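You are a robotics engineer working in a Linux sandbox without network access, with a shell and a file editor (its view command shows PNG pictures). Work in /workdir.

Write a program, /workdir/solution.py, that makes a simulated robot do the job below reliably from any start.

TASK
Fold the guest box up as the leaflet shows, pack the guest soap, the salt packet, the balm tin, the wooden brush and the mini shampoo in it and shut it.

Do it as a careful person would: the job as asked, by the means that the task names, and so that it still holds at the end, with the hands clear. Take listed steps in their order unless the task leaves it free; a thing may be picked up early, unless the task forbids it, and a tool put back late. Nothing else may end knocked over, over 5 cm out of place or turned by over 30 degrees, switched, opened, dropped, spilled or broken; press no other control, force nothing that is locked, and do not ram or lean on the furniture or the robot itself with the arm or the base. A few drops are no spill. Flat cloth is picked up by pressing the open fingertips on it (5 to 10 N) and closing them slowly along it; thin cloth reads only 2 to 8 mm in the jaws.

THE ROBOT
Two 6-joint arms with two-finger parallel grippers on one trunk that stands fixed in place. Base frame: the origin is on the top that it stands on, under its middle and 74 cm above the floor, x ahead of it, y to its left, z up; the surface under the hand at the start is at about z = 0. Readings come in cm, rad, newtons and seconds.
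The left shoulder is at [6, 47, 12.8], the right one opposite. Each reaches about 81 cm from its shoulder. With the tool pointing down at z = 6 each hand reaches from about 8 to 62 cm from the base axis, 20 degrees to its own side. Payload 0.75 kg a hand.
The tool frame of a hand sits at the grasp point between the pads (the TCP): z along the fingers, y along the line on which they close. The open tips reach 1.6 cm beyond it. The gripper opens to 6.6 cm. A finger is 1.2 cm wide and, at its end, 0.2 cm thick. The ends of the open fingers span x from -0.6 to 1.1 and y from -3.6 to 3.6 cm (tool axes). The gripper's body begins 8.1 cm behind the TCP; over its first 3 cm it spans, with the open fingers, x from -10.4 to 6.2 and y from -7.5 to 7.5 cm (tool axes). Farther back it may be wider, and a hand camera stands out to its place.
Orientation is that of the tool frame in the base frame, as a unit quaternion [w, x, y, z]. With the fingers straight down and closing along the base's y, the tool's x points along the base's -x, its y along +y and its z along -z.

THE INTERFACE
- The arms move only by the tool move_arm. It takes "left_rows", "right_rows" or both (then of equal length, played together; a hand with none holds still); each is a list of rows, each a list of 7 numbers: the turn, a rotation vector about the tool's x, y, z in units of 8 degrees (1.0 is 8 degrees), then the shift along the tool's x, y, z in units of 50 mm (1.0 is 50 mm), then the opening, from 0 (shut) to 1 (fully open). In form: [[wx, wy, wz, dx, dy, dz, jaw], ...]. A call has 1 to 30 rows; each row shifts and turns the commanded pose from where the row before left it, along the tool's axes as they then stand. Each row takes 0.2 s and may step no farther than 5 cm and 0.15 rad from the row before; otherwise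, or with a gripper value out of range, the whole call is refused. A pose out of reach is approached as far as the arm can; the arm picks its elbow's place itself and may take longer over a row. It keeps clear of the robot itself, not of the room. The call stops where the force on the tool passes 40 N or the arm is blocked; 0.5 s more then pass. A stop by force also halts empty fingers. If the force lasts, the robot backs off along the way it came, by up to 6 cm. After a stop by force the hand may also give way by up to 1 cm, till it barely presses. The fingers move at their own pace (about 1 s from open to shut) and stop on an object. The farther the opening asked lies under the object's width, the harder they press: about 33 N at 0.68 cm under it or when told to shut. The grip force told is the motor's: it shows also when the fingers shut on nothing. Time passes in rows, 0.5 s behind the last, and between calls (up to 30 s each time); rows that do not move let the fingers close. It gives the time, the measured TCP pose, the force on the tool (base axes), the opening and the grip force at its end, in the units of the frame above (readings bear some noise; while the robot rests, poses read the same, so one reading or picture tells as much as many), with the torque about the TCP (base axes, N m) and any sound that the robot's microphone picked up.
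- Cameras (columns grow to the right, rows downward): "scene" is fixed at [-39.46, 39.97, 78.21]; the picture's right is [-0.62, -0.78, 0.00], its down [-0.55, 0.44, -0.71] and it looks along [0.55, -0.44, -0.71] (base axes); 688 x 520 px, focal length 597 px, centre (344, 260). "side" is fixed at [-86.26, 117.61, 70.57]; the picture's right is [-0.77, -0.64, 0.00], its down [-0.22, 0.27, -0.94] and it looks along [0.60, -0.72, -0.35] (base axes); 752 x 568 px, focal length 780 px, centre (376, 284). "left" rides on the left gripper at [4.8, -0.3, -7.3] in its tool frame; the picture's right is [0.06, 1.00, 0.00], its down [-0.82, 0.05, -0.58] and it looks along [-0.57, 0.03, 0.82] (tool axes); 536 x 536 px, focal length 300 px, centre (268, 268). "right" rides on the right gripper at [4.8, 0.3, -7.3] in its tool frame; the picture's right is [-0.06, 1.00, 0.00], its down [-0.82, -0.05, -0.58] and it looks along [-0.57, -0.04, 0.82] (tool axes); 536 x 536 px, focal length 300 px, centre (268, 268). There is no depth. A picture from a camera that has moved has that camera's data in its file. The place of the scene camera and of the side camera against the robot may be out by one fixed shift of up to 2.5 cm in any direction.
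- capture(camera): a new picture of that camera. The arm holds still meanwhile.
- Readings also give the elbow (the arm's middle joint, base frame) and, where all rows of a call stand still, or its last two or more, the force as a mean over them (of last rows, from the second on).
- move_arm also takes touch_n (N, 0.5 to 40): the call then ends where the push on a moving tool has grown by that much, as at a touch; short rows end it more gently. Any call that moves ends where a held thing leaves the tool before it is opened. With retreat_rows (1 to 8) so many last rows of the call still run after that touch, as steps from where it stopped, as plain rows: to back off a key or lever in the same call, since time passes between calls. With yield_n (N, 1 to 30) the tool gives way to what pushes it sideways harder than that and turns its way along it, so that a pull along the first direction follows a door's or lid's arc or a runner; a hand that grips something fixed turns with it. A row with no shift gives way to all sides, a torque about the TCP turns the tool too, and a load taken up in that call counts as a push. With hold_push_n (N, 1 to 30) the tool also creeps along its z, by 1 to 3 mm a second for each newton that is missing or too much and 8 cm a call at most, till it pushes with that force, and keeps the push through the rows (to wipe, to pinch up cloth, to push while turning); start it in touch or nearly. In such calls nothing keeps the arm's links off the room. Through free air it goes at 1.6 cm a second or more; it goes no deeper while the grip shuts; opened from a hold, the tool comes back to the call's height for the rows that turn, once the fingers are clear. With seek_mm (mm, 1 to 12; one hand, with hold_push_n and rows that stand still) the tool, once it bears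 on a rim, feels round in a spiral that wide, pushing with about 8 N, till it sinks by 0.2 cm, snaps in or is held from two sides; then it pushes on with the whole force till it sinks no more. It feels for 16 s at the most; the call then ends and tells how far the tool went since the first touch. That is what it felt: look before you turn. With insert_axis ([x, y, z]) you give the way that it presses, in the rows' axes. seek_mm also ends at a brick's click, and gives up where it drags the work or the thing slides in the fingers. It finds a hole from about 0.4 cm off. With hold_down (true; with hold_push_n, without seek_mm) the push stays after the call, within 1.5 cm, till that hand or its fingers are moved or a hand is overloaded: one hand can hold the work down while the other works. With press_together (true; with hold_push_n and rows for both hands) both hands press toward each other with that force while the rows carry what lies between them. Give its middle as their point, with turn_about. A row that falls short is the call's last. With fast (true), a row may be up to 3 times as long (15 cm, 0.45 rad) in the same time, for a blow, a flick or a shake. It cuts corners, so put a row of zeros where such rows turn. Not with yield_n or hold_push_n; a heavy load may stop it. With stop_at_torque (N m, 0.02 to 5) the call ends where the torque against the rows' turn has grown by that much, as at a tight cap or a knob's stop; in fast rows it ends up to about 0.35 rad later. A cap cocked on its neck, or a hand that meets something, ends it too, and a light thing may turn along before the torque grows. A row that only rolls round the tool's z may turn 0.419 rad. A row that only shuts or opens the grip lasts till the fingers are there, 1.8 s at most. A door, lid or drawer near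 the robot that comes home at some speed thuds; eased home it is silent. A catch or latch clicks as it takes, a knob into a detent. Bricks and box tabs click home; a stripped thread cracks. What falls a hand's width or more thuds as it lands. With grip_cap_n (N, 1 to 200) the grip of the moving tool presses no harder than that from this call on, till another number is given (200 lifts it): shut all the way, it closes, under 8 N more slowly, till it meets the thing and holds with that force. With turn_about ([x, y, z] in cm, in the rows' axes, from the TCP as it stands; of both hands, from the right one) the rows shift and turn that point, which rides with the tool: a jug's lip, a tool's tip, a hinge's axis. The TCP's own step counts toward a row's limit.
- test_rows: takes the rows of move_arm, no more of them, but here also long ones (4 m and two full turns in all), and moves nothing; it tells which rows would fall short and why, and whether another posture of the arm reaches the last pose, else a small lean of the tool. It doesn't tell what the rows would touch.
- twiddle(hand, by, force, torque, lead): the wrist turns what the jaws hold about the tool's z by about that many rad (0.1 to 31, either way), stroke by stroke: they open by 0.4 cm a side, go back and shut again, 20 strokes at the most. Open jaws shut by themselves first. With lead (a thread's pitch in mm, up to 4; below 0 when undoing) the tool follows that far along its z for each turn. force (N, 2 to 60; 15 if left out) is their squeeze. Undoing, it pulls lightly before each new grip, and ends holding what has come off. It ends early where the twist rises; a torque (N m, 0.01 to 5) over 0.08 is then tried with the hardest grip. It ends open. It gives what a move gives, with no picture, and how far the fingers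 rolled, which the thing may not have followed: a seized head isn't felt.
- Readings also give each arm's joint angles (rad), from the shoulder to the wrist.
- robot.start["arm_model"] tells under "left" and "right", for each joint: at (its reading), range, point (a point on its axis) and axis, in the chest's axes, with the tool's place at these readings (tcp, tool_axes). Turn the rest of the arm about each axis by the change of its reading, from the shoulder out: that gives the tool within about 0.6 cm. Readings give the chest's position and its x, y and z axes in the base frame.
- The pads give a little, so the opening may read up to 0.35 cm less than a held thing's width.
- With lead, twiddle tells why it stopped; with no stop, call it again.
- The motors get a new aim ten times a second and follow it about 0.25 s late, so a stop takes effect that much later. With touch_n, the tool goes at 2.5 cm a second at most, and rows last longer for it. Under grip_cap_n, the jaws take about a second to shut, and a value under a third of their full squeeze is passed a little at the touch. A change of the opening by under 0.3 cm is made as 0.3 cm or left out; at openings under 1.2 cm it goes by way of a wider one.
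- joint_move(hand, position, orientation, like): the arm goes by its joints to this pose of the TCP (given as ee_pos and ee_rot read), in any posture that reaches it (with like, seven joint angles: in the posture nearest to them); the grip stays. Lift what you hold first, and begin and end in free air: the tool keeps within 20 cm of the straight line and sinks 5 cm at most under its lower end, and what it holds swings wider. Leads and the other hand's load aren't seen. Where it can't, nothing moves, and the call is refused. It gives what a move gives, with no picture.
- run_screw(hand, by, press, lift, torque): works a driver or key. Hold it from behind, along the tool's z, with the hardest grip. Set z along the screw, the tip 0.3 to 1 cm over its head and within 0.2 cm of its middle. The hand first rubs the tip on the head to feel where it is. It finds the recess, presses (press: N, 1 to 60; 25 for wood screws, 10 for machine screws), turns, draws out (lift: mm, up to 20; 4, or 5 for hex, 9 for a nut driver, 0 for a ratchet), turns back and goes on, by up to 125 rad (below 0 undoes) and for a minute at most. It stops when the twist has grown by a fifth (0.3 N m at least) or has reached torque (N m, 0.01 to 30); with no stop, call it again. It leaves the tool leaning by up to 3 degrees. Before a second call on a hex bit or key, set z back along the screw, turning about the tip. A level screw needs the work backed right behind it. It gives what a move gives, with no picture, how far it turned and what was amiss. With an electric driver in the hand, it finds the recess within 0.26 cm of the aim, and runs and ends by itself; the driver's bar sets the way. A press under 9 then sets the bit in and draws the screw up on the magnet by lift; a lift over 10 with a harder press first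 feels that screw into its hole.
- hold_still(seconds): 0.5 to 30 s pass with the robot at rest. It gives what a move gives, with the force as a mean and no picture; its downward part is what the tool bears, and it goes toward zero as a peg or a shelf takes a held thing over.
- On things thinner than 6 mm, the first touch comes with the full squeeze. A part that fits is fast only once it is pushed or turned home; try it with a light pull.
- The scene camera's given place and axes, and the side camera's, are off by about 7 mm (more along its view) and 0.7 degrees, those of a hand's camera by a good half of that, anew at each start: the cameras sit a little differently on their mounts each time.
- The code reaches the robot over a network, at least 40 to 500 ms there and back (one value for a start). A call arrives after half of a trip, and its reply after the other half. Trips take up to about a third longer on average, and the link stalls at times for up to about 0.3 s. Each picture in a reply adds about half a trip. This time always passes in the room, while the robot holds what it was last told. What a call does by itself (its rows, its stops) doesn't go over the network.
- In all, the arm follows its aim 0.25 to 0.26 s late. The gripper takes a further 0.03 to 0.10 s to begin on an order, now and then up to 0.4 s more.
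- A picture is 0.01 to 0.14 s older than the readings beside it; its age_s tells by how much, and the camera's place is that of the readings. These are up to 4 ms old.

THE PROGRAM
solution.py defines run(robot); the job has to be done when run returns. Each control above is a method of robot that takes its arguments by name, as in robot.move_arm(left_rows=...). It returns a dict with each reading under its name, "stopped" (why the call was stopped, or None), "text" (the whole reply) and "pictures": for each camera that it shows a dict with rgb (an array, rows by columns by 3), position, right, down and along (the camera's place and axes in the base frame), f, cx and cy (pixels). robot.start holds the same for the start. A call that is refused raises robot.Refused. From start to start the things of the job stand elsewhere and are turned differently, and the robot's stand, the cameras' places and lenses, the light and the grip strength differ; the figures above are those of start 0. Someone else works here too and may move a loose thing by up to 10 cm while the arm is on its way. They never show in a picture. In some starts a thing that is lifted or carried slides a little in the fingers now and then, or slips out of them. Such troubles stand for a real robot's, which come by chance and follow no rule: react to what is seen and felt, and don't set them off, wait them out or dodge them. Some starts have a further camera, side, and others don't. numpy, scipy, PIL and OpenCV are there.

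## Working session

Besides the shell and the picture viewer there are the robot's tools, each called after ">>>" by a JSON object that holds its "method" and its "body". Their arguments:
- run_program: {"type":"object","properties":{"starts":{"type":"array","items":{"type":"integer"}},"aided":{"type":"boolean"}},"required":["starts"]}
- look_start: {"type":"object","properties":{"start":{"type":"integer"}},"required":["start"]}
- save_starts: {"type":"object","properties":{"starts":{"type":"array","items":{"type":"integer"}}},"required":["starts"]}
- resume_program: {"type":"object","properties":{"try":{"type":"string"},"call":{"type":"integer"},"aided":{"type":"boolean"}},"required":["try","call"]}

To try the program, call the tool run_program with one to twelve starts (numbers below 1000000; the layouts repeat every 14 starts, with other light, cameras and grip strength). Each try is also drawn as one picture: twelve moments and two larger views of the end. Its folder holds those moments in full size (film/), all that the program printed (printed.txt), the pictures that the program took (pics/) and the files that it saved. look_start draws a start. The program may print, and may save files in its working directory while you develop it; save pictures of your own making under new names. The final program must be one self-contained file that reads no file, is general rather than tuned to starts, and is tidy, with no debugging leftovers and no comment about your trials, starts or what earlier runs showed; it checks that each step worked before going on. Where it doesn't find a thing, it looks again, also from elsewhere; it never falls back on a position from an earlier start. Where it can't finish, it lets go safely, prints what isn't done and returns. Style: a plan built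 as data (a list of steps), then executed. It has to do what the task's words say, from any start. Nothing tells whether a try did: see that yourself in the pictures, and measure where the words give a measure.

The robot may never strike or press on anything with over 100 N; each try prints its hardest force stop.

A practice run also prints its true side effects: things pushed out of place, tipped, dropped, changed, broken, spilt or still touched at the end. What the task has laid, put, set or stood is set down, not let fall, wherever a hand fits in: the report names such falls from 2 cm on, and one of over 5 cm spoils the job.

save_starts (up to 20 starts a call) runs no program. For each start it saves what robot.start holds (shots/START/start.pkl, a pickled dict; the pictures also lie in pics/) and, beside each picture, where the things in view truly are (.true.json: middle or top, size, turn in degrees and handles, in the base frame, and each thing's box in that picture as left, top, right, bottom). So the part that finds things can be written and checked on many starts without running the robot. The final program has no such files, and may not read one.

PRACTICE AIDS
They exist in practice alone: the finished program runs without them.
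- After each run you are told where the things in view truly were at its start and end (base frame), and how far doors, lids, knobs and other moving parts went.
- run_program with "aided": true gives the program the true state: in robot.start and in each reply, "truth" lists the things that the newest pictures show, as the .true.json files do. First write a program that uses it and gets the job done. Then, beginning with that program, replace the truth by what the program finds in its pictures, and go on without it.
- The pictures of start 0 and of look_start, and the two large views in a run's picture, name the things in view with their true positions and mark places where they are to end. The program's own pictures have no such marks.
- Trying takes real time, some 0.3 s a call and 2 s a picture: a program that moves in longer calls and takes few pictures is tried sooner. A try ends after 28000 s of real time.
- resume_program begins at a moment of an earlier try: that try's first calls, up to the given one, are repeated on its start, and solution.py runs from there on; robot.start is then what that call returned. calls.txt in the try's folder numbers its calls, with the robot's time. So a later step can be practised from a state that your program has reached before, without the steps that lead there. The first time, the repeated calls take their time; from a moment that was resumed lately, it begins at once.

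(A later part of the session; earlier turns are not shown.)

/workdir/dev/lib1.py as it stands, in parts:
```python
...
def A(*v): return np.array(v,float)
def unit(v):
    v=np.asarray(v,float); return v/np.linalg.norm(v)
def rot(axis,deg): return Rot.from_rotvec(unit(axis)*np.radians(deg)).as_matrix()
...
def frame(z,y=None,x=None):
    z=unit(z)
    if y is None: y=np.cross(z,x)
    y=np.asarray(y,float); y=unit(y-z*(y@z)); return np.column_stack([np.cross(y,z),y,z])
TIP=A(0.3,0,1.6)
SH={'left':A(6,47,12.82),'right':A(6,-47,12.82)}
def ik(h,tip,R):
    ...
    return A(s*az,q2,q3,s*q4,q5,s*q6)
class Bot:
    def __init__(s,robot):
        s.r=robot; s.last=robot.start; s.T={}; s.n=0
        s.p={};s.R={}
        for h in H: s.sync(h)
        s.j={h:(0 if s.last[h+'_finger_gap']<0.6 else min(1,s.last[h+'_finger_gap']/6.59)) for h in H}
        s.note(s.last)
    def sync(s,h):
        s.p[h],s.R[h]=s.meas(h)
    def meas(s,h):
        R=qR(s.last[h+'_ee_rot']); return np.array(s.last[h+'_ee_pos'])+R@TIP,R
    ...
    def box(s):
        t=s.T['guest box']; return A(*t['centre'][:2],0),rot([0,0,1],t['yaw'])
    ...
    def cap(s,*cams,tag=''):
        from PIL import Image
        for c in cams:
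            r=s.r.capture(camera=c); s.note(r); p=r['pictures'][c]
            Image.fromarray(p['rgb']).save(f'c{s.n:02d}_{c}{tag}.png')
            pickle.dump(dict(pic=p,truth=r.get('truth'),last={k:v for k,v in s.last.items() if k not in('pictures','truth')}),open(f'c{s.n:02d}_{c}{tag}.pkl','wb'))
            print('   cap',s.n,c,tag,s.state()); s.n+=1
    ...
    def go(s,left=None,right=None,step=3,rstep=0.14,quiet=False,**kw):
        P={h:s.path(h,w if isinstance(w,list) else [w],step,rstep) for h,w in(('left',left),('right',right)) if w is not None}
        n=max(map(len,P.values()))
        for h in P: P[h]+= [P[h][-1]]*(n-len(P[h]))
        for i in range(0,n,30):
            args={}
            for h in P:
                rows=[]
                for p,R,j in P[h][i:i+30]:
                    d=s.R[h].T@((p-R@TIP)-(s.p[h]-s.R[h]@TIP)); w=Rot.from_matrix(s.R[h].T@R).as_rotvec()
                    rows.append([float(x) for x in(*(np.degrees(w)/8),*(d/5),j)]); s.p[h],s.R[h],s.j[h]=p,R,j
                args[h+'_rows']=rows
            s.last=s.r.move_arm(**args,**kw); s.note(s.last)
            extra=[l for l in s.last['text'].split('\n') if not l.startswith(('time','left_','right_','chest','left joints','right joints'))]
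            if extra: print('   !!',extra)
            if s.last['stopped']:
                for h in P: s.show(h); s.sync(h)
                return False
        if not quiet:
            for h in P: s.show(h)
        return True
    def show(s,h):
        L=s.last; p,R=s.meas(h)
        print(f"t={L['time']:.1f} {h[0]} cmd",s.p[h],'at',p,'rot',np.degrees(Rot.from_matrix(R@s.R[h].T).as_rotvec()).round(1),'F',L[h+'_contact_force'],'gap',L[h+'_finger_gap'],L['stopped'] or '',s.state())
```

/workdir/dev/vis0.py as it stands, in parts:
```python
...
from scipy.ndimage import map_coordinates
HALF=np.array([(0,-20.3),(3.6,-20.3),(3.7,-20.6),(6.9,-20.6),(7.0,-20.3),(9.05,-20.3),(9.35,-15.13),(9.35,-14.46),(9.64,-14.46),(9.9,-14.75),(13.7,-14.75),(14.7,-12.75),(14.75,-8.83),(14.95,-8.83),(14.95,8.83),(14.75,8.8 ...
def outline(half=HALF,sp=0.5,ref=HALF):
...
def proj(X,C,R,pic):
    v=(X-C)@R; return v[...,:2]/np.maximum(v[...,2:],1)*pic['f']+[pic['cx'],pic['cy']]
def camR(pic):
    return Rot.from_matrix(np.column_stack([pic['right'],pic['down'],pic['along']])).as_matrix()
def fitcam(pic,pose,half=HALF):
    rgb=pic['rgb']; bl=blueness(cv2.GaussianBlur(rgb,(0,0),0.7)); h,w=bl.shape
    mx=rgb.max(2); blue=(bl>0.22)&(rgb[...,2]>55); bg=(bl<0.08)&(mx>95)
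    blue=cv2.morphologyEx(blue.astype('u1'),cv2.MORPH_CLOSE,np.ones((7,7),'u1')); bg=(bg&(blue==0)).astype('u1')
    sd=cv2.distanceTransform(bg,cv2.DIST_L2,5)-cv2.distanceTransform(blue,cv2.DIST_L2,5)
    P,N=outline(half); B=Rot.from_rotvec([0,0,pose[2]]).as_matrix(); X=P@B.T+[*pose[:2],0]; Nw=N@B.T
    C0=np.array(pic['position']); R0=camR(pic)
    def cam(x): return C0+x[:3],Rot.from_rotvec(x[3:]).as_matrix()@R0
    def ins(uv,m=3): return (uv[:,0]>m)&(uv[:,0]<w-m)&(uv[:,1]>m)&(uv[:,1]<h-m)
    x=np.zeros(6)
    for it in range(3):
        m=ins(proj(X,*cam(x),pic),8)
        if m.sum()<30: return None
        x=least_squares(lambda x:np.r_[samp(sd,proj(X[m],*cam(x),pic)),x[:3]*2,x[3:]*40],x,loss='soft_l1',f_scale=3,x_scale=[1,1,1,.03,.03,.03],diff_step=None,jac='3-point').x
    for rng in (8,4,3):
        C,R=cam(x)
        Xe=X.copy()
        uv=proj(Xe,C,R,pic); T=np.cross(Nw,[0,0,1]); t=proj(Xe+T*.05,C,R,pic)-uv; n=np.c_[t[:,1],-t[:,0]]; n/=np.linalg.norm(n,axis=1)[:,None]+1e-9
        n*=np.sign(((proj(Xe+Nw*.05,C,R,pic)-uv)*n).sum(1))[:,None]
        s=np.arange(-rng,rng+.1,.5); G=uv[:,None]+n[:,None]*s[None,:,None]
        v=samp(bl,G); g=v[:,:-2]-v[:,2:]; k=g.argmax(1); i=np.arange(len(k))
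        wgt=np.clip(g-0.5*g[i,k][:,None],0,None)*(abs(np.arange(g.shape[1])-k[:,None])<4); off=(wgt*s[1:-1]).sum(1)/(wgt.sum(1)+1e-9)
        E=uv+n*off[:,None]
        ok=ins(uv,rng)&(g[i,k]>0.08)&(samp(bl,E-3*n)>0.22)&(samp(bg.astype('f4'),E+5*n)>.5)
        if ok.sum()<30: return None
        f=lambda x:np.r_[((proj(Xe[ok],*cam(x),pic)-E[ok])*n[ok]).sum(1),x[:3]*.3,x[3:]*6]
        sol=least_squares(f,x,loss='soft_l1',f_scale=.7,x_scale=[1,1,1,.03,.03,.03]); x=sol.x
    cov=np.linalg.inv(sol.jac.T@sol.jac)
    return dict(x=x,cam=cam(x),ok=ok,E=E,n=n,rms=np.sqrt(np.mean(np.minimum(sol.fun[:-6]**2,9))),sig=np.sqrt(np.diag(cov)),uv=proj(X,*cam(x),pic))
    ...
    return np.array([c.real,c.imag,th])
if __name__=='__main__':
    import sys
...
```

View /workdir/tmp/a.png

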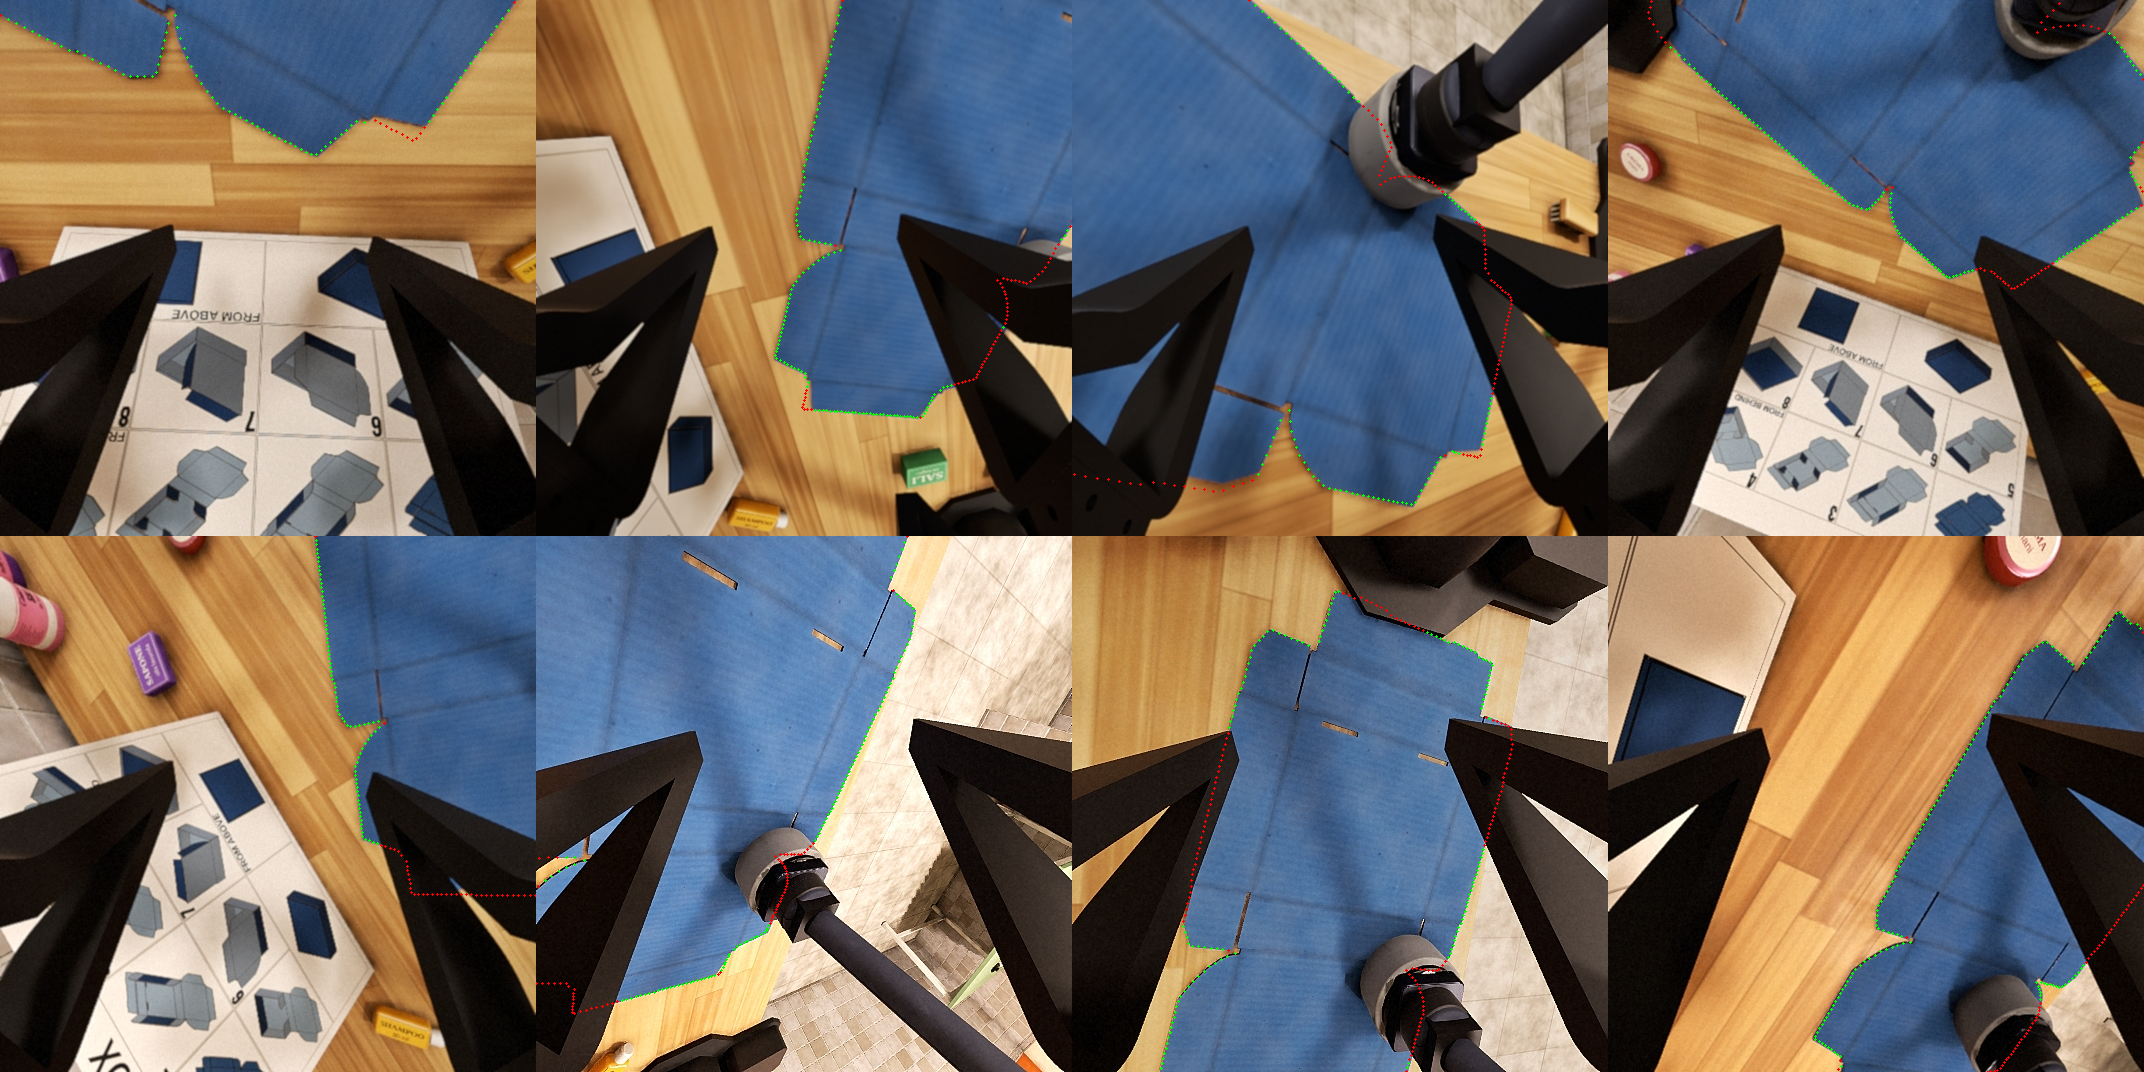

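```bash
cd /workdir; python3 - <<'EOF'
s=open('dev/lib1.py').read()
s=s.replace("class Bot:","""def fk(h,q):
    s=1 if h=='right' else -1
    R=Rot.from_euler('ZY',[s*q[0],q[1]]).as_matrix(); p=SH[h]+R@A(5.955,0,30)
    R=R@Rot.from_euler('Y',q[2]-np.pi/2).as_matrix(); p=p+R@A(30,0,0)
    R=R@Rot.from_euler('XYX',[s*q[3],q[4],s*q[5]]).as_matrix(); p=p+R@A(20,0,0)
    R=np.column_stack([-R[:,2],R[:,1],R[:,0]]); return p+R@TIP,R
LO=A(-3.05,-1.81,0.25,-3.0,-1.8,-3.0);HI=A(3.05,1.2,3.08,3.0,2.17,3.0)
def okq(q): return q is not None and (q>LO).all() and (q<HI).all()
_log=open('log.txt','w')
def print(*a,**k):
    import builtins; builtins.print(*a,**k,file=_log,flush=True)
def look(cam,target,up):
    al=unit(np.array(target,float)-cam); up=np.array(up,float); up=unit(up-al*(up@al))
    z=0.82*al+0.57*up; x=-0.57*al+0.82*up
    R=frame(z,x=x); return np.array(cam,float)-R@A(4.8,0,-7.3)+R@TIP,R
class Bot:
    def jpath(s,h,p,R,j=None):
        q0=ik(h,s.p[h],s.R[h]); q1=ik(h,np.array(p,float),R); assert okq(q1),(h,p,q1)
        n=int(np.ceil(abs(q1-q0).max()/0.1))+1
        return [(*fk(h,q0+(q1-q0)*i/n),j) for i in range(1,n+1)]
    def park(s,*hs,j=None):
        s.go(**{h:s.jpath(h,*fk(h,A(0.9,-0.55,1.55,0,1.9,0)),j) for h in hs},step=4.5)""")
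s=s.replace("        n=max(map(len,P.values()))\n","""        n=max(map(len,P.values()))
        for h in P:
            for p,R,j in P[h]:
                q=ik(h,p,R)
                if not okq(q): print('   ?? reach',h,p,q); break
""")
s=s.replace("'right joints'))]","'right joints','stops so far'))]")
s=s.replace("if s.last['stopped']:","if s.last['stopped'] or 'out of reach' in s.last['text']:")
s=s.replace(",L['stopped'] or ''","")
open('dev/lib1.py','w').write(s)
EOF
cat dev/lib1.py > solution.py; cat >> solution.py <<'EOF'
def run(robot):
    b=Bot(robot)
    c,B=b.box()
    rng=np.random.default_rng(int(abs(c[0]*100)))
    for h in H:
        q=np.delete(robot.start[h+'_joint angles'],2); print(fk(h,q)[0],b.meas(h)[0])
    b.park(*H)
    for h in ('right','left'):
        n=0
        while n<14:
            cam=A(rng.uniform(10,22),rng.uniform(-26,5) if h=='right' else rng.uniform(-14,25),rng.uniform(19,30))
            tg=c+B@A(rng.uniform(-2,6),rng.uniform(-12,26),0)
            if np.linalg.norm((tg-cam)[:2])>0.6*cam[2]: continue
            up=rot([0,0,1],rng.uniform(-160,160))@unit((SH[h]-cam)*[1,1,0])
            p,R=look(cam,tg,up); q=ik(h,p,R)
            if q is None or abs(q[3])>1.2 or q[4]>2.0 or q[4]<0.4 or abs(q[5])>2.9 or q[2]<0.35 or q[2]>2.4 or p[2]<11 or p[0]<8 or p[0]>24: continue
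            g=p-12*R[:,2]
            if g[0]<11 or g[0]>22: continue
            path=b.jpath(h,p,R)
            if any(pp[2]<7 or pp[0]>27 or (pp[0]<6 and abs(pp[1])<12) for pp,_,_ in path): continue
            b.go(**{h:path+[(p,R)]},step=4.5); b.cap(h); n+=1
        b.park(h)
EOF
```

```text
(no output)
```

>>> {"method": "run_program", "body": {"starts": [7,8,11], "aided": true}}

```text
start 7: the program ran to its end; ended at 180 s after 67 calls; force stops 0; side effects: none; picture: runs/005_start7/film.png
truly, at the start (base frame, cm): guest box middle [7.2, -19.6, 0.2], turned 5.0 degrees; guest soap middle [43.3, -38.6, 1.1], turned 79.0 degrees; guest box inside top [7.2, -19.4, 0.3], turned 5.0 degrees; salt packet middle [24.2, 30.7, 1.1], turned 14.0 degrees; balm tin middle [28.7, -36.0, 1.0], turned 167.0 degrees; wooden brush middle [1.7, 25.2, 1.1], turned -95.0 degrees; mini shampoo middle [15.8, 29.6, 1.1], turned 83.0 degrees; guest box leaflet middle [46.2, -1.3, 13.3], turned -82.0 degrees; guest box right back ear middle [18.4, -6.8, 0.2], turned to 0.0 degrees (shut 90.0, open 0.0); guest box right lid wing middle [16.3, 4.8, 0.2], turned to 0.0 degrees (shut 90.0, open 0.0); guest box right side middle [19.5, -18.5, 0.2], turned to 0.0 degrees (shut 90.0, open 0.0); bath salts jar middle [55.0, -54.0, 5.5], turned -90.0 degrees; guest box lid middle [5.1, 3.4, 0.2], turned to 0.0 degrees (shut 90.0, open 0.0); guest box back wall middle [6.1, -7.8, 0.2], turned to -0.0 degrees (shut 90.0, open 0.0); guest box right front ear middle [20.5, -30.2, 0.2], turned to -0.0 degrees (shut 90.0, open 0.0); guest box lid flap middle [4.1, 14.2, 0.2], turned to 0.0 degrees (shut 90.0, open 0.0)
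truly, at the end (base frame, cm): guest box middle [7.2, -19.6, 0.2], turned 5.0 degrees; guest soap middle [43.3, -38.6, 1.1], turned 79.0 degrees; guest box inside top [7.2, -19.4, 0.3], turned 5.0 degrees; salt packet middle [24.2, 30.7, 1.1], turned 14.0 degrees; balm tin middle [28.7, -36.0, 1.0], turned 167.0 degrees; wooden brush middle [1.7, 25.2, 1.1], turned -95.0 degrees; mini shampoo middle [15.8, 29.6, 1.1], turned 83.0 degrees; guest box right front ear middle [20.5, -30.2, 0.2], turned to -0.0 degrees (shut 90.0, open 0.0); guest box wall top middle [8.6, -34.4, 0.2], turned to -0.0 degrees (shut 90.0, open 0.0); guest box front wall middle [8.3, -31.4, 0.2], turned to -0.0 degrees (shut 90.0, open 0.0); guest box inner wall middle [8.9, -37.3, 0.2], turned to -0.0 degrees (shut 90.0, open 0.0); guest box right side middle [19.5, -18.5, 0.2], turned to 0.0 degrees (shut 90.0, open 0.0); guest box left front ear middle [-4.0, -32.4, 0.2], turned to -0.0 degrees (shut 90.0, open 0.0); guest box lid flap middle [4.1, 14.2, 0.2], turned to 0.0 degrees (shut 90.0, open 0.0)
truly, parts that move: guest box right back ear turns from 90 (shut) to 0 (open) degrees: 0 at the start, 0 to 0 on the way, 0 at the end; guest box right lid wing turns from 90 (shut) to 0 (open) degrees: 0 at the start, 0 to 0 on the way, 0 at the end; guest box right side turns from 90 (shut) to 0 (open) degrees: 0 at the start, 0 to 0 on the way, 0 at the end; guest box lid turns from 90 (shut) to 0 (open) degrees: 0 at the start, 0 to 0 on the way, 0 at the end; guest box back wall turns from 90 (shut) to 0 (open) degrees: -0 at the start, -0 to -0 on the way, -0 at the end; guest box right front ear turns from 90 (shut) to 0 (open) degrees: -0 at the start, -0 to -0 on the way, -0 at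 the end; guest box lid flap turns from 90 (shut) to 0 (open) degrees: 0 at the start, 0 to 0 on the way, 0 at the end; guest box wall top turns from 90 (shut) to 0 (open) degrees: -0 at the start, -0 to -0 on the way, -0 at the end

start 8: the program ran to its end; ended at 168 s after 68 calls; force stops 0; side effects: none; picture: runs/005_start8/film.png
truly, at the start (base frame, cm): guest box middle [11.7, -19.9, 0.2], turned 18.0 degrees; guest soap middle [25.7, -52.0, 1.1], turned 41.0 degrees; guest box inside top [11.6, -19.8, 0.3], turned 18.0 degrees; salt packet middle [42.1, 23.6, 1.1], turned -76.0 degrees; balm tin middle [38.0, -42.8, 1.0], turned 179.0 degrees; wooden brush middle [33.6, 18.9, 1.1], turned 145.0 degrees; mini shampoo middle [8.3, 25.2, 1.1], turned -71.0 degrees; pocket tissue pack middle [54.0, 37.0, 5.3], turned -98.0 degrees; guest box right front ear middle [27.0, -27.3, 0.2], turned to -0.0 degrees (shut 90.0, open 0.0); bath salts jar middle [55.0, -54.0, 5.5], turned -90.0 degrees; guest box inner wall middle [17.2, -36.8, 0.2], turned to -0.0 degrees (shut 90.0, open 0.0); guest box wall top middle [16.3, -34.0, 0.2], turned to -0.0 degrees (shut 90.0, open 0.0); guest box front wall middle [15.4, -31.2, 0.2], turned to -0.0 degrees (shut 90.0, open 0.0); guest box leaflet middle [48.9, -8.4, 13.3], turned -86.0 degrees; guest box right side middle [23.4, -16.1, 0.2], turned to 0.0 degrees (shut 90.0, open 0.0); bubble bath bottle middle [56.0, -64.0, 11.5], turned -104.0 degrees
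truly, at the end (base frame, cm): guest box middle [11.7, -19.9, 0.2], turned 18.0 degrees; guest soap middle [25.7, -52.0, 1.1], turned 41.0 degrees; guest box inside top [11.6, -19.8, 0.3], turned 18.0 degrees; salt packet middle [42.1, 23.6, 1.1], turned -76.0 degrees; balm tin middle [38.0, -42.8, 1.0], turned 179.0 degrees; wooden brush middle [33.6, 18.9, 1.1], turned 145.0 degrees; mini shampoo middle [8.3, 25.2, 1.1], turned -71.0 degrees; guest box front wall middle [15.4, -31.2, 0.2], turned to -0.0 degrees (shut 90.0, open 0.0); guest box wall top middle [16.3, -34.0, 0.2], turned to -0.0 degrees (shut 90.0, open 0.0); guest box inner wall middle [17.2, -36.8, 0.2], turned to -0.0 degrees (shut 90.0, open 0.0); guest box right front ear middle [27.0, -27.3, 0.2], turned to -0.0 degrees (shut 90.0, open 0.0); guest box left front ear middle [3.6, -34.9, 0.2], turned to -0.0 degrees (shut 90.0, open 0.0); guest box right side middle [23.4, -16.1, 0.2], turned to 0.0 degrees (shut 90.0, open 0.0); guest box left side middle [0.0, -23.8, 0.2], turned to 0.0 degrees (shut 90.0, open 0.0)
truly, parts that move: guest box right front ear turns from 90 (shut) to 0 (open) degrees: -0 at the start, -0 to -0 on the way, -0 at the end; guest box inner wall turns from 90 (shut) to 0 (open) degrees: -0 at the start, -0 to -0 on the way, -0 at the end; guest box wall top turns from 90 (shut) to 0 (open) degrees: -0 at the start, -0 to -0 on the way, -0 at the end; guest box front wall turns from 90 (shut) to 0 (open) degrees: -0 at the start, -0 to -0 on the way, -0 at the end; guest box right side turns from 90 (shut) to 0 (open) degrees: 0 at the start, 0 to 0 on the way, 0 at the end; guest box left front ear turns from 90 (shut) to 0 (open) degrees: -0 at the start, -0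 to -0 on the way, -0 at the end; guest box left side turns from 90 (shut) to 0 (open) degrees: 0 at the start, 0 to 0 on the way, 0 at the end; guest box right back ear turns from 90 (shut) to 0 (open) degrees: 0 at the start, 0 to 0 on the way, 0 at the end

start 11: the program ran to its end; ended at 176 s after 68 calls; force stops 0; side effects: none; picture: runs/005_start11/film.png
truly, at the start (base frame, cm): guest box middle [5.6, -18.9, 0.2], turned -25.0 degrees; guest soap middle [42.2, -35.2, 1.1], turned -104.0 degrees; guest box inside top [5.7, -18.7, 0.3], turned -25.0 degrees; salt packet middle [14.6, 26.1, 1.1], turned -5.0 degrees; balm tin middle [27.4, -44.6, 1.0], turned 50.0 degrees; wooden brush middle [1.8, 30.5, 1.1], turned -98.0 degrees; mini shampoo middle [39.2, 26.7, 1.1], turned 140.0 degrees; guest box right lid wing middle [25.9, -2.5, 0.2], turned to 0.0 degrees (shut 90.0, open 0.0); guest box leaflet middle [47.9, -3.1, 13.3], turned -92.0 degrees; guest box right back ear middle [21.8, -13.5, 0.2], turned to 0.0 degrees (shut 90.0, open 0.0); guest box lid middle [15.5, 2.0, 0.2], turned to 0.0 degrees (shut 90.0, open 0.0); guest box lid flap middle [20.2, 11.8, 0.2], turned to 0.0 degrees (shut 90.0, open 0.0); guest box back wall middle [10.7, -8.2, 0.2], turned to -0.0 degrees (shut 90.0, open 0.0); guest box left lid wing middle [5.5, 7.2, 0.2], turned to 0.0 degrees (shut 90.0, open 0.0); guest box right side middle [16.8, -24.1, 0.2], turned to 0.0 degrees (shut 90.0, open 0.0); guest box left back ear middle [-0.5, -3.0, 0.2], turned to 0.0 degrees (shut 90.0, open 0.0)
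truly, at the end (base frame, cm): guest box middle [5.6, -18.9, 0.2], turned -25.0 degrees; guest soap middle [42.2, -35.2, 1.1], turned -104.0 degrees; guest box inside top [5.7, -18.7, 0.3], turned -25.0 degrees; salt packet middle [14.6, 26.1, 1.1], turned -5.0 degrees; balm tin middle [27.4, -44.6, 1.0], turned 50.0 degrees; wooden brush middle [1.8, 30.5, 1.1], turned -98.0 degrees; mini shampoo middle [39.2, 26.7, 1.1], turned 140.0 degrees; guest box right front ear middle [11.7, -34.8, 0.2], turned to -0.0 degrees (shut 90.0, open 0.0); guest box right side middle [16.8, -24.1, 0.2], turned to 0.0 degrees (shut 90.0, open 0.0); guest box front wall middle [0.6, -29.6, 0.2], turned to -0.0 degrees (shut 90.0, open 0.0); guest box right back ear middle [21.8, -13.5, 0.2], turned to 0.0 degrees (shut 90.0, open 0.0); guest box wall top middle [-0.7, -32.3, 0.2], turned to -0.0 degrees (shut 90.0, open 0.0); guest box inner wall middle [-2.0, -34.9, 0.2], turned to -0.0 degrees (shut 90.0, open 0.0); guest box lid flap middle [20.2, 11.8, 0.2], turned to 0.0 degrees (shut 90.0, open 0.0)
truly, parts that move: guest box right lid wing turns from 90 (shut) to 0 (open) degrees: 0 at the start, 0 to 0 on the way, 0 at the end; guest box right back ear turns from 90 (shut) to 0 (open) degrees: 0 at the start, 0 to 0 on the way, 0 at the end; guest box lid turns from 90 (shut) to 0 (open) degrees: 0 at the start, 0 to 0 on the way, 0 at the end; guest box lid flap turns from 90 (shut) to 0 (open) degrees: 0 at the start, 0 to 0 on the way, 0 at the end; guest box back wall turns from 90 (shut) to 0 (open) degrees: -0 at the start, -0 to -0 on the way, -0 at the end; guest box left lid wing turns from 90 (shut) to 0 (open) degrees: 0 at the start, 0 to 0 on the way, 0 at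 the end; guest box right side turns from 90 (shut) to 0 (open) degrees: 0 at the start, 0 to 0 on the way, 0 at the end; guest box left back ear turns from 90 (shut) to 0 (open) degrees: 0 at the start, 0 to 0 on the way, 0 at the end
```

```bash
cd /workdir; grep -h '!!\|??' runs/005_start*/log.txt; head -4 runs/005_start7/log.txt | cut -c1-150
```

```text
[28.63  0.13 18.86] [28.7   0.1  18.87]
[ 40.54 -32.8   22.56] [ 40.55 -32.85  22.54]
t=3.5 l cmd [18.13 31.71 36.67] at [18.24 31.5  37.  ] rot [-0.6 -0.1 -0.1] F [-0.3, -1.1, 2.4] gap 6.6 box [7.2, -19.6, 0.2] 5.0 tilt 0 FW=-0 IW=-0 L
t=3.5 r cmd [ 18.13 -31.71  36.67] at [ 18.07 -31.56  36.48] rot [-0.2 -0.4  0.1] F [1.4, 0.5, 1.4] gap 6.6 box [7.2, -19.6, 0.2] 5.0 tilt 0 FW=-0 IW=
```

```bash
cd /workdir; sed -i 's/(8.7,31.77),(8.5,36.2),(0,36.2)/(8.5,31.77),(7.3,36.2),(0,36.2)/' dev/vis0.py; python3 dev/vis0.py tmp/cal.pkl 'runs/005_start*/c*_[lr]*.pkl' | wc -l
cat > dev/refine_outline.py <<'EOF'
import sys; sys.path.insert(0,'dev')
from vis0 import *
from scipy.sparse import lil_matrix
np.set_printoptions(precision=2,suppress=True,linewidth=200)
D=[d for d in pickle.load(open('tmp/cal.pkl','rb')) if d['ok'].sum()>110]
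print(len(D))
def res(x,one=None):
    half=HALF+x[:HALF.size].reshape(-1,2); P,N=outline(half); r=[x[:HALF.size]*5,[(half[13:15,0].mean()-14.95)*300,(half[0,1]-half[1,1])*100,(half[-1,1]-half[-2,1])*100,(half[9:11,1].mean()+half[17:19,1].mean())*300]]
    zlow,bias=x[HALF.size:HALF.size+2]
    for d,c in zip(D,x[HALF.size+2:].reshape(-1,6)):
        B=Rot.from_rotvec([0,0,d['pose'][2]]).as_matrix(); X=P@B.T+[*d['pose'][:2],0]; C=d['cam'][0]+c[:3]
        X[:,2]=np.where(((C-X)*(N@B.T)).sum(1)>0,zlow,0.3)
        ok=d['ok']; r.append(((proj(X[ok],C,Rot.from_rotvec(c[3:]).as_matrix()@d['cam'][1],d['pic'])-d['E'][ok])*d['n'][ok]).sum(1)+bias)
    return np.concatenate(r)
n0=HALF.size+2; x=np.zeros(n0+6*len(D)); m=len(res(x)); S=lil_matrix((m,len(x)),dtype=int); S[:,:n0]=1; i=HALF.size+4
for k,d in enumerate(D): n=d['ok'].sum(); S[i:i+n,n0+6*k:n0+6*k+6]=1; i+=n
s=least_squares(res,x,jac_sparsity=S,loss='soft_l1',f_scale=.5,x_scale='jac',max_nfev=40)
print(np.std(res(x)),np.std(s.fun),s.x[n0-2:n0]); print((HALF+s.x[:HALF.size].reshape(-1,2)).round(2).tolist())
EOF
time python3 dev/refine_outline.py
```

```text
84
66
0.7062644341476331 0.2383009203760677 [ 0.18 -0.81]
[[-0.0, -20.25], [3.61, -20.26], [3.7, -20.56], [6.9, -20.56], [7.0, -20.27], [9.08, -20.25], [9.37, -15.13], [9.35, -14.46], [9.64, -14.46], [9.89, -14.83], [13.73, -14.83], [14.76, -12.81], [14.75, -8.84], [14.95, -8.84], [14.95, 8.84], [14.76, 8.83], [14.76, 12.79], [13.74, 14.83], [9.91, 14.83], [9.16, 14.99], [10.42, 15.36], [11.81, 16.71], [12.86, 18.32], [13.69, 19.97], [13.67, 29.22], [9.24, 31.03], [9.24, 31.77], [8.68, 31.82], [7.53, 36.2], [0.06, 36.21]]
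real	0m18.497s
user	0m18.485s
sys	0m0.200s
```

```bash
cd /workdir; python3 - <<'EOF'
import re
s=open('dev/vis0.py').read()
s=re.sub(r"HALF=np.array.*","HALF=np.array([[0,-20.25],[3.6,-20.25],[3.7,-20.56],[6.9,-20.56],[7.0,-20.25],[9.08,-20.25],[9.37,-15.13],[9.37,-14.46],[9.64,-14.46],[9.9,-14.83],[13.73,-14.83],[14.76,-12.8],[14.76,-8.83],[14.95,-8.83],[14.95,8.83],[14.76,8.83],[14.76,12.8],[13.73,14.83],[9.9,14.83],[9.2,14.99],[10.42,15.36],[11.81,16.71],[12.86,18.32],[13.68,19.97],[13.68,29.22],[9.24,31.03],[9.24,31.77],[8.68,31.8],[7.53,36.2],[0,36.2]])",s)
s=s.replace("Xe=X.copy()","Xe=X.copy(); Xe[:,2]=np.where(((C-X)*Nw).sum(1)>0,0.18,0.3)")
s=s.replace("E=uv+n*off[:,None]","E=uv+n*(off[:,None]+0.8)")
open('dev/vis0.py','w').write(s)
EOF
python3 dev/vis0.py tmp/cal.pkl 'runs/005_start*/c*_[lr]*.pkl' | wc -l
cat > dev/errmodel.py <<'EOF'
import sys; sys.path.insert(0,'dev')
from vis0 import *
np.set_printoptions(precision=2,suppress=True,linewidth=200)
A=lambda *v:np.array(v,float)
SH={'left':A(6,47,12.82),'right':A(6,-47,12.82)}
def chain(h,q):
    R0=Rot.from_euler('Z',q[0]).as_matrix(); R1=R0@Rot.from_euler('Y',q[1]).as_matrix(); e=SH[h]+R1@A(5.955,0,30)
    R2=R1@Rot.from_euler('Y',q[2]-np.pi/2).as_matrix(); w=e+R2@A(30,0,0)
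    R3=R2@Rot.from_euler('X',q[3]).as_matrix(); R=R3@Rot.from_euler('YX',q[4:]).as_matrix(); p=w+R@A(20,0,0)
    T=np.column_stack([-R[:,2],R[:,1],R[:,0]])
    axes=[A(0,0,1),R0[:,1],R0[:,1],R2[:,0],R3[:,1],R[:,0]]; pts=[SH[h],SH[h],e,w,w,w]
    ms=[(1,0.79,SH[h]+R1@A(2.07,0,22.6)),(2,0.32,e+R2@A(10.6,0,0)),(3,0.41,e+R2@A(25.1,0,0)),(4,0.12,w+R[:,0]*4.7),(5,0.67,p+T@A(-1,0,-10.5))]
    tau=A(*[sum(np.cross(c-pts[i],A(0,0,-9.81*m))@axes[i]/100 for j,m,c in ms if j>=i) for i in range(6)])
    return p,T,tau
D=[d for d in pickle.load(open('tmp/cal.pkl','rb')) if d['ok'].sum()>100]
P,N=outline()
keys=sorted({(d['f'].split('/')[1],d['h']) for d in D})
for d in D:
    s=1 if d['h']=='right' else -1
    d['qq']=np.delete(d['q'],2)*[s,1,1,s,1,s]; p,T,d['tau']=chain(d['h'],d['qq'])
    d['mp']=T.T@(d['pic']['position']-p); d['mR']=T.T@camR(d['pic']); d['k']=keys.index((d['f'].split('/')[1],d['h']))
    B=Rot.from_rotvec([0,0,d['pose'][2]]).as_matrix(); X=P@B.T+[*d['pose'][:2],0]; X[:,2]=np.where(((d['cam'][0]-X)*(N@B.T)).sum(1)>0,.18,0.3); d['X']=X[d['ok']]
print(np.mean([d['rms'] for d in D]))
for k in range(len(keys)): print(keys[k],np.mean([d['mp'] for d in D if d['k']==k],0),np.std([d['mp'] for d in D if d['k']==k],0))
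def model(d,x):
    y=x.reshape(len(keys),-1)[d['k']]
    dq=np.radians(y[:6]+y[12:18]*d['tau']+y[18:24]*np.tanh(d['tau']/0.05))
    p,T,_=chain(d['h'],d['qq']+dq)
    return p,T,p+T@(d['mp']+y[6:9]),T@Rot.from_rotvec(np.radians(y[9:12])).as_matrix()@d['mR']
sig=np.r_[[2]*6,[.3]*3,[.3]*3,[2]*6,[1]*6]
def res(x):
    r=[(x.reshape(len(keys),-1)/sig).ravel()*5]
    for d in D:
        ok=d['ok']; r.append(((proj(d['X'],*model(d,x)[2:],d['pic'])-d['E'][ok])*d['n'][ok]).sum(1))
    return np.concatenate(r)
if __name__=='__main__':
    Dall=D; X=np.zeros((len(keys),24))
    for k in range(len(keys)):
        D=[d for d in Dall if d['k']==k]
        def f(y): X[k]=y; return res(X.ravel())
        s=least_squares(f,np.zeros(24)); X[k]=s.x
        print(keys[k],len(D),'rms %.2f'%np.std(s.fun),'off',s.x[:6],'mount',s.x[6:12],'\n     flex',s.x[12:18],'play',s.x[18:])
        for d in D[:14]:
            p,T,C,R=model(d,X.ravel()); p0,T0,_=chain(d['h'],d['qq'])
            if k in(0,1): print('      q',d['qq'],'tcp err',p-p0,'resid',d['cam'][0]-C,np.degrees(Rot.from_matrix(d['cam'][1]@R.T).as_rotvec()))
EOF
time python3 dev/errmodel.py
```

```text
83
0.2296280643744575
('005_start11', 'left') [ 4.8  -0.36 -7.37] [0.1  0.11 0.06]
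('005_start11', 'right') [ 4.77  0.31 -7.32] [0.03 0.02 0.02]
('005_start7', 'left') [ 4.68 -0.25 -7.26] [0.08 0.08 0.06]
('005_start7', 'right') [ 4.89  0.28 -7.27] [0.03 0.02 0.04]
('005_start8', 'left') [ 4.8  -0.33 -7.35] [0.07 0.07 0.05]
('005_start8', 'right') [ 4.76  0.29 -7.33] [0.03 0.02 0.03]
('005_start11', 'left') 14 rms 0.69 off [-0.41 -0.15 -0.49 -0.75 -0.85  2.99] mount [ 0.59 -0.15  0.32  0.36 -0.03  0.07] 
     flex [-0.    0.01  0.1   1.29 -0.61  0.11] play [-0.   -0.04 -0.12 -0.24  0.01  0.24]
      q [-1.28  0.36  1.58 -0.82  0.73 -1.99] tcp err [-0.2  -0.4   0.42] resid [ 0.    0.11 -0.  ] [-0.06 -0.05 -0.  ]
      q [-1.48  0.07  1.64  0.49  1.29  1.29] tcp err [-0.54 -0.47  0.13] resid [-0.31  0.19  0.07] [-0.36 -0.46  0.05]
      q [-1.08  0.13  1.78 -0.89  1.21 -0.9 ] tcp err [-0.12 -0.41  0.3 ] resid [-0.24  0.1  -0.03] [-0.23 -0.3   0.03]
      q [-1.49  0.53  1.29  0.13  0.57  2.16] tcp err [-0.6  -0.41  0.49] resid [0.03 0.23 0.02] [-0.09 -0.18  0.19]
      q [-0.92 -0.1   1.88 -0.6   1.52 -0.33] tcp err [-0.1  -0.46  0.25] resid [-0.3   0.05 -0.  ] [-0.06 -0.31  0.06]
      q [-1.56  0.46  1.1   0.54  1.34  2.55] tcp err [-0.68 -0.43  0.14] resid [-0.34  0.1   0.14] [-0.17 -0.52 -0.01]
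      q [-1.17  0.65  0.94 -0.8   1.55 -0.85] tcp err [-0.33 -0.41  0.3 ] resid [-0.24  0.27 -0.05] [-0.46 -0.37  0.12]
      q [-1.51  0.27  1.44  0.43  1.54  0.9 ] tcp err [-0.53 -0.45  0.06] resid [-0.31  0.12  0.05] [-0.34 -0.51 -0.05]
      q [-1.25  0.67  0.99 -0.93  1.16 -1.38] tcp err [-0.3  -0.36  0.37] resid [-0.09  0.23 -0.03] [-0.34 -0.26  0.11]
      q [-1.   -0.01  1.95 -1.    0.92 -1.4 ] tcp err [-0.03 -0.36  0.36] resid [-0.2   0.13  0.02] [-0.1  -0.17  0.09]
      q [-1.22  0.28  1.35 -0.34  1.68 -0.48] tcp err [-0.4  -0.48  0.23] resid [-0.01  0.02  0.01] [ 0.   -0.    0.05]
      q [-1.13  0.18  1.85 -1.13  0.75 -1.81] tcp err [-0.06 -0.34  0.35] resid [-0.13  0.08  0.  ] [-0.09 -0.16  0.13]
      q [-1.3   0.72  0.58 -0.37  1.73 -2.34] tcp err [-0.55 -0.42  0.34] resid [-0.06 -0.   -0.04] [ 0.06 -0.09  0.21]
      q [-1.28  0.5   1.18 -0.36  1.79 -0.69] tcp err [-0.45 -0.45  0.19] resid [-0.12 -0.05 -0.03] [-0.09 -0.15  0.09]
('005_start11', 'right') 12 rms 1.24 off [ 0.85  0.05  1.86  0.38 -2.68  1.  ] mount [ 0.7  -0.09 -0.34 -0.32 -0.2   0.04] 
     flex [-0.   -0.08 -0.67  0.12  0.78 -0.15] play [ 0.    0.01  0.47 -0.03 -0.13 -0.37]
      q [ 1.15  0.02  1.9   0.2   1.9  -0.48] tcp err [-0.24  0.76 -0.53] resid [-0.26  0.27  0.29] [-0.25 -0.48 -0.05]
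      q [1.06 0.3  1.38 0.57 1.94 1.62] tcp err [-0.4   0.94 -0.05] resid [-0.11  0.03 -0.04] [ 0.04 -0.36 -0.3 ]
      q [ 0.99 -0.23  2.13  0.75  1.14  1.58] tcp err [0.18 0.77 0.25] resid [-0.46 -0.18  0.08] [-0.   -0.73 -0.17]
      q [ 0.9  -0.05  2.12  0.6   1.53  0.7 ] tcp err [ 0.02  0.71 -0.34] resid [-0.35 -0.03  0.16] [ 0.12 -0.51  0.13]
      q [ 1.11 -0.14  2.02  0.51  0.98  2.12] tcp err [0.03 0.9  0.53] resid [-0.4  -0.2   0.11] [ 0.04 -0.7  -0.05]
      q [ 1.18 -0.42  2.22  0.02  1.1  -2.42] tcp err [-0.12  1.09  0.41] resid [-0.5   0.04  0.33] [-0.27 -0.88 -0.02]
      q [ 1.01 -0.42  2.31  0.63  1.19  1.8 ] tcp err [0.2  0.78 0.14] resid [-0.47 -0.06  0.23] [ 0.25 -0.7  -0.  ]
      q [ 1.42  0.05  1.62 -0.34  1.64 -1.06] tcp err [-0.48  1.05  0.07] resid [-0.35  0.23  0.35] [-0.31 -0.64 -0.34]
      q [ 0.8  -0.08  2.21  1.09  1.18  1.06] tcp err [ 0.24  0.51 -0.19] resid [-0.61 -0.18  0.1 ] [-0.06 -0.94  0.02]
      q [1.06 0.1  1.9  0.72 1.32 1.2 ] tcp err [-0.07  0.79  0.02] resid [-0.43  0.03  0.1 ] [ 0.03 -0.8  -0.05]
      q [ 1.06 -0.05  1.99  0.61  1.47  1.02] tcp err [-0.08  0.83 -0.08] resid [-0.26  0.02  0.13] [ 0.14 -0.43 -0.13]
      q [ 1.11 -0.    1.66  0.21  1.72 -0.07] tcp err [-0.2   1.    0.05] resid [-0.38 -0.    0.18] [-0.42 -0.6  -0.47]
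('005_start7', 'left') 13 rms 1.03 off [-1.41  2.02 -1.89  5.4   2.25  0.71] mount [ 0.63  0.17 -0.75 -0.17  0.1  -0.  ] 
     flex [-0.   -0.1   0.06  0.15 -0.25  0.01] play [-0.    0.51 -0.47 -0.16 -0.    0.11]
('005_start7', 'right') 11 rms 1.25 off [ 0.12  0.18 -0.2  -2.4   1.34 -2.09] mount [-0.99 -0.06  0.27 -0.07 -0.06 -0.04] 
     flex [-0.   -0.01  0.15 -0.26 -2.17  0.01] play [-0.    0.04 -0.05 -0.11  0.45  0.14]
('005_start8', 'left') 12 rms 1.04 off [ 0.33 -0.86  0.43 -1.33 -1.14 -0.5 ] mount [-0.12 -0.48  0.33  0.21 -0.12  0.03] 
     flex [0.   0.04 0.18 0.4  0.   0.01] play [ 0.   -0.21  0.11  0.02  0.03  0.08]
('005_start8', 'right') 10 rms 1.22 off [ 0.73  0.39 -0.88 -1.44 -1.24  3.02] mount [-0.46  0.55  0.28 -0.24 -0.14  0.02] 
     flex [ 0.   -0.    0.37 -0.12 -0.52  0.01] play [ 0.    0.1  -0.22  0.   -0.08 -0.01]
real	0m9.016s
user	0m12.088s
sys	0m0.096s
```

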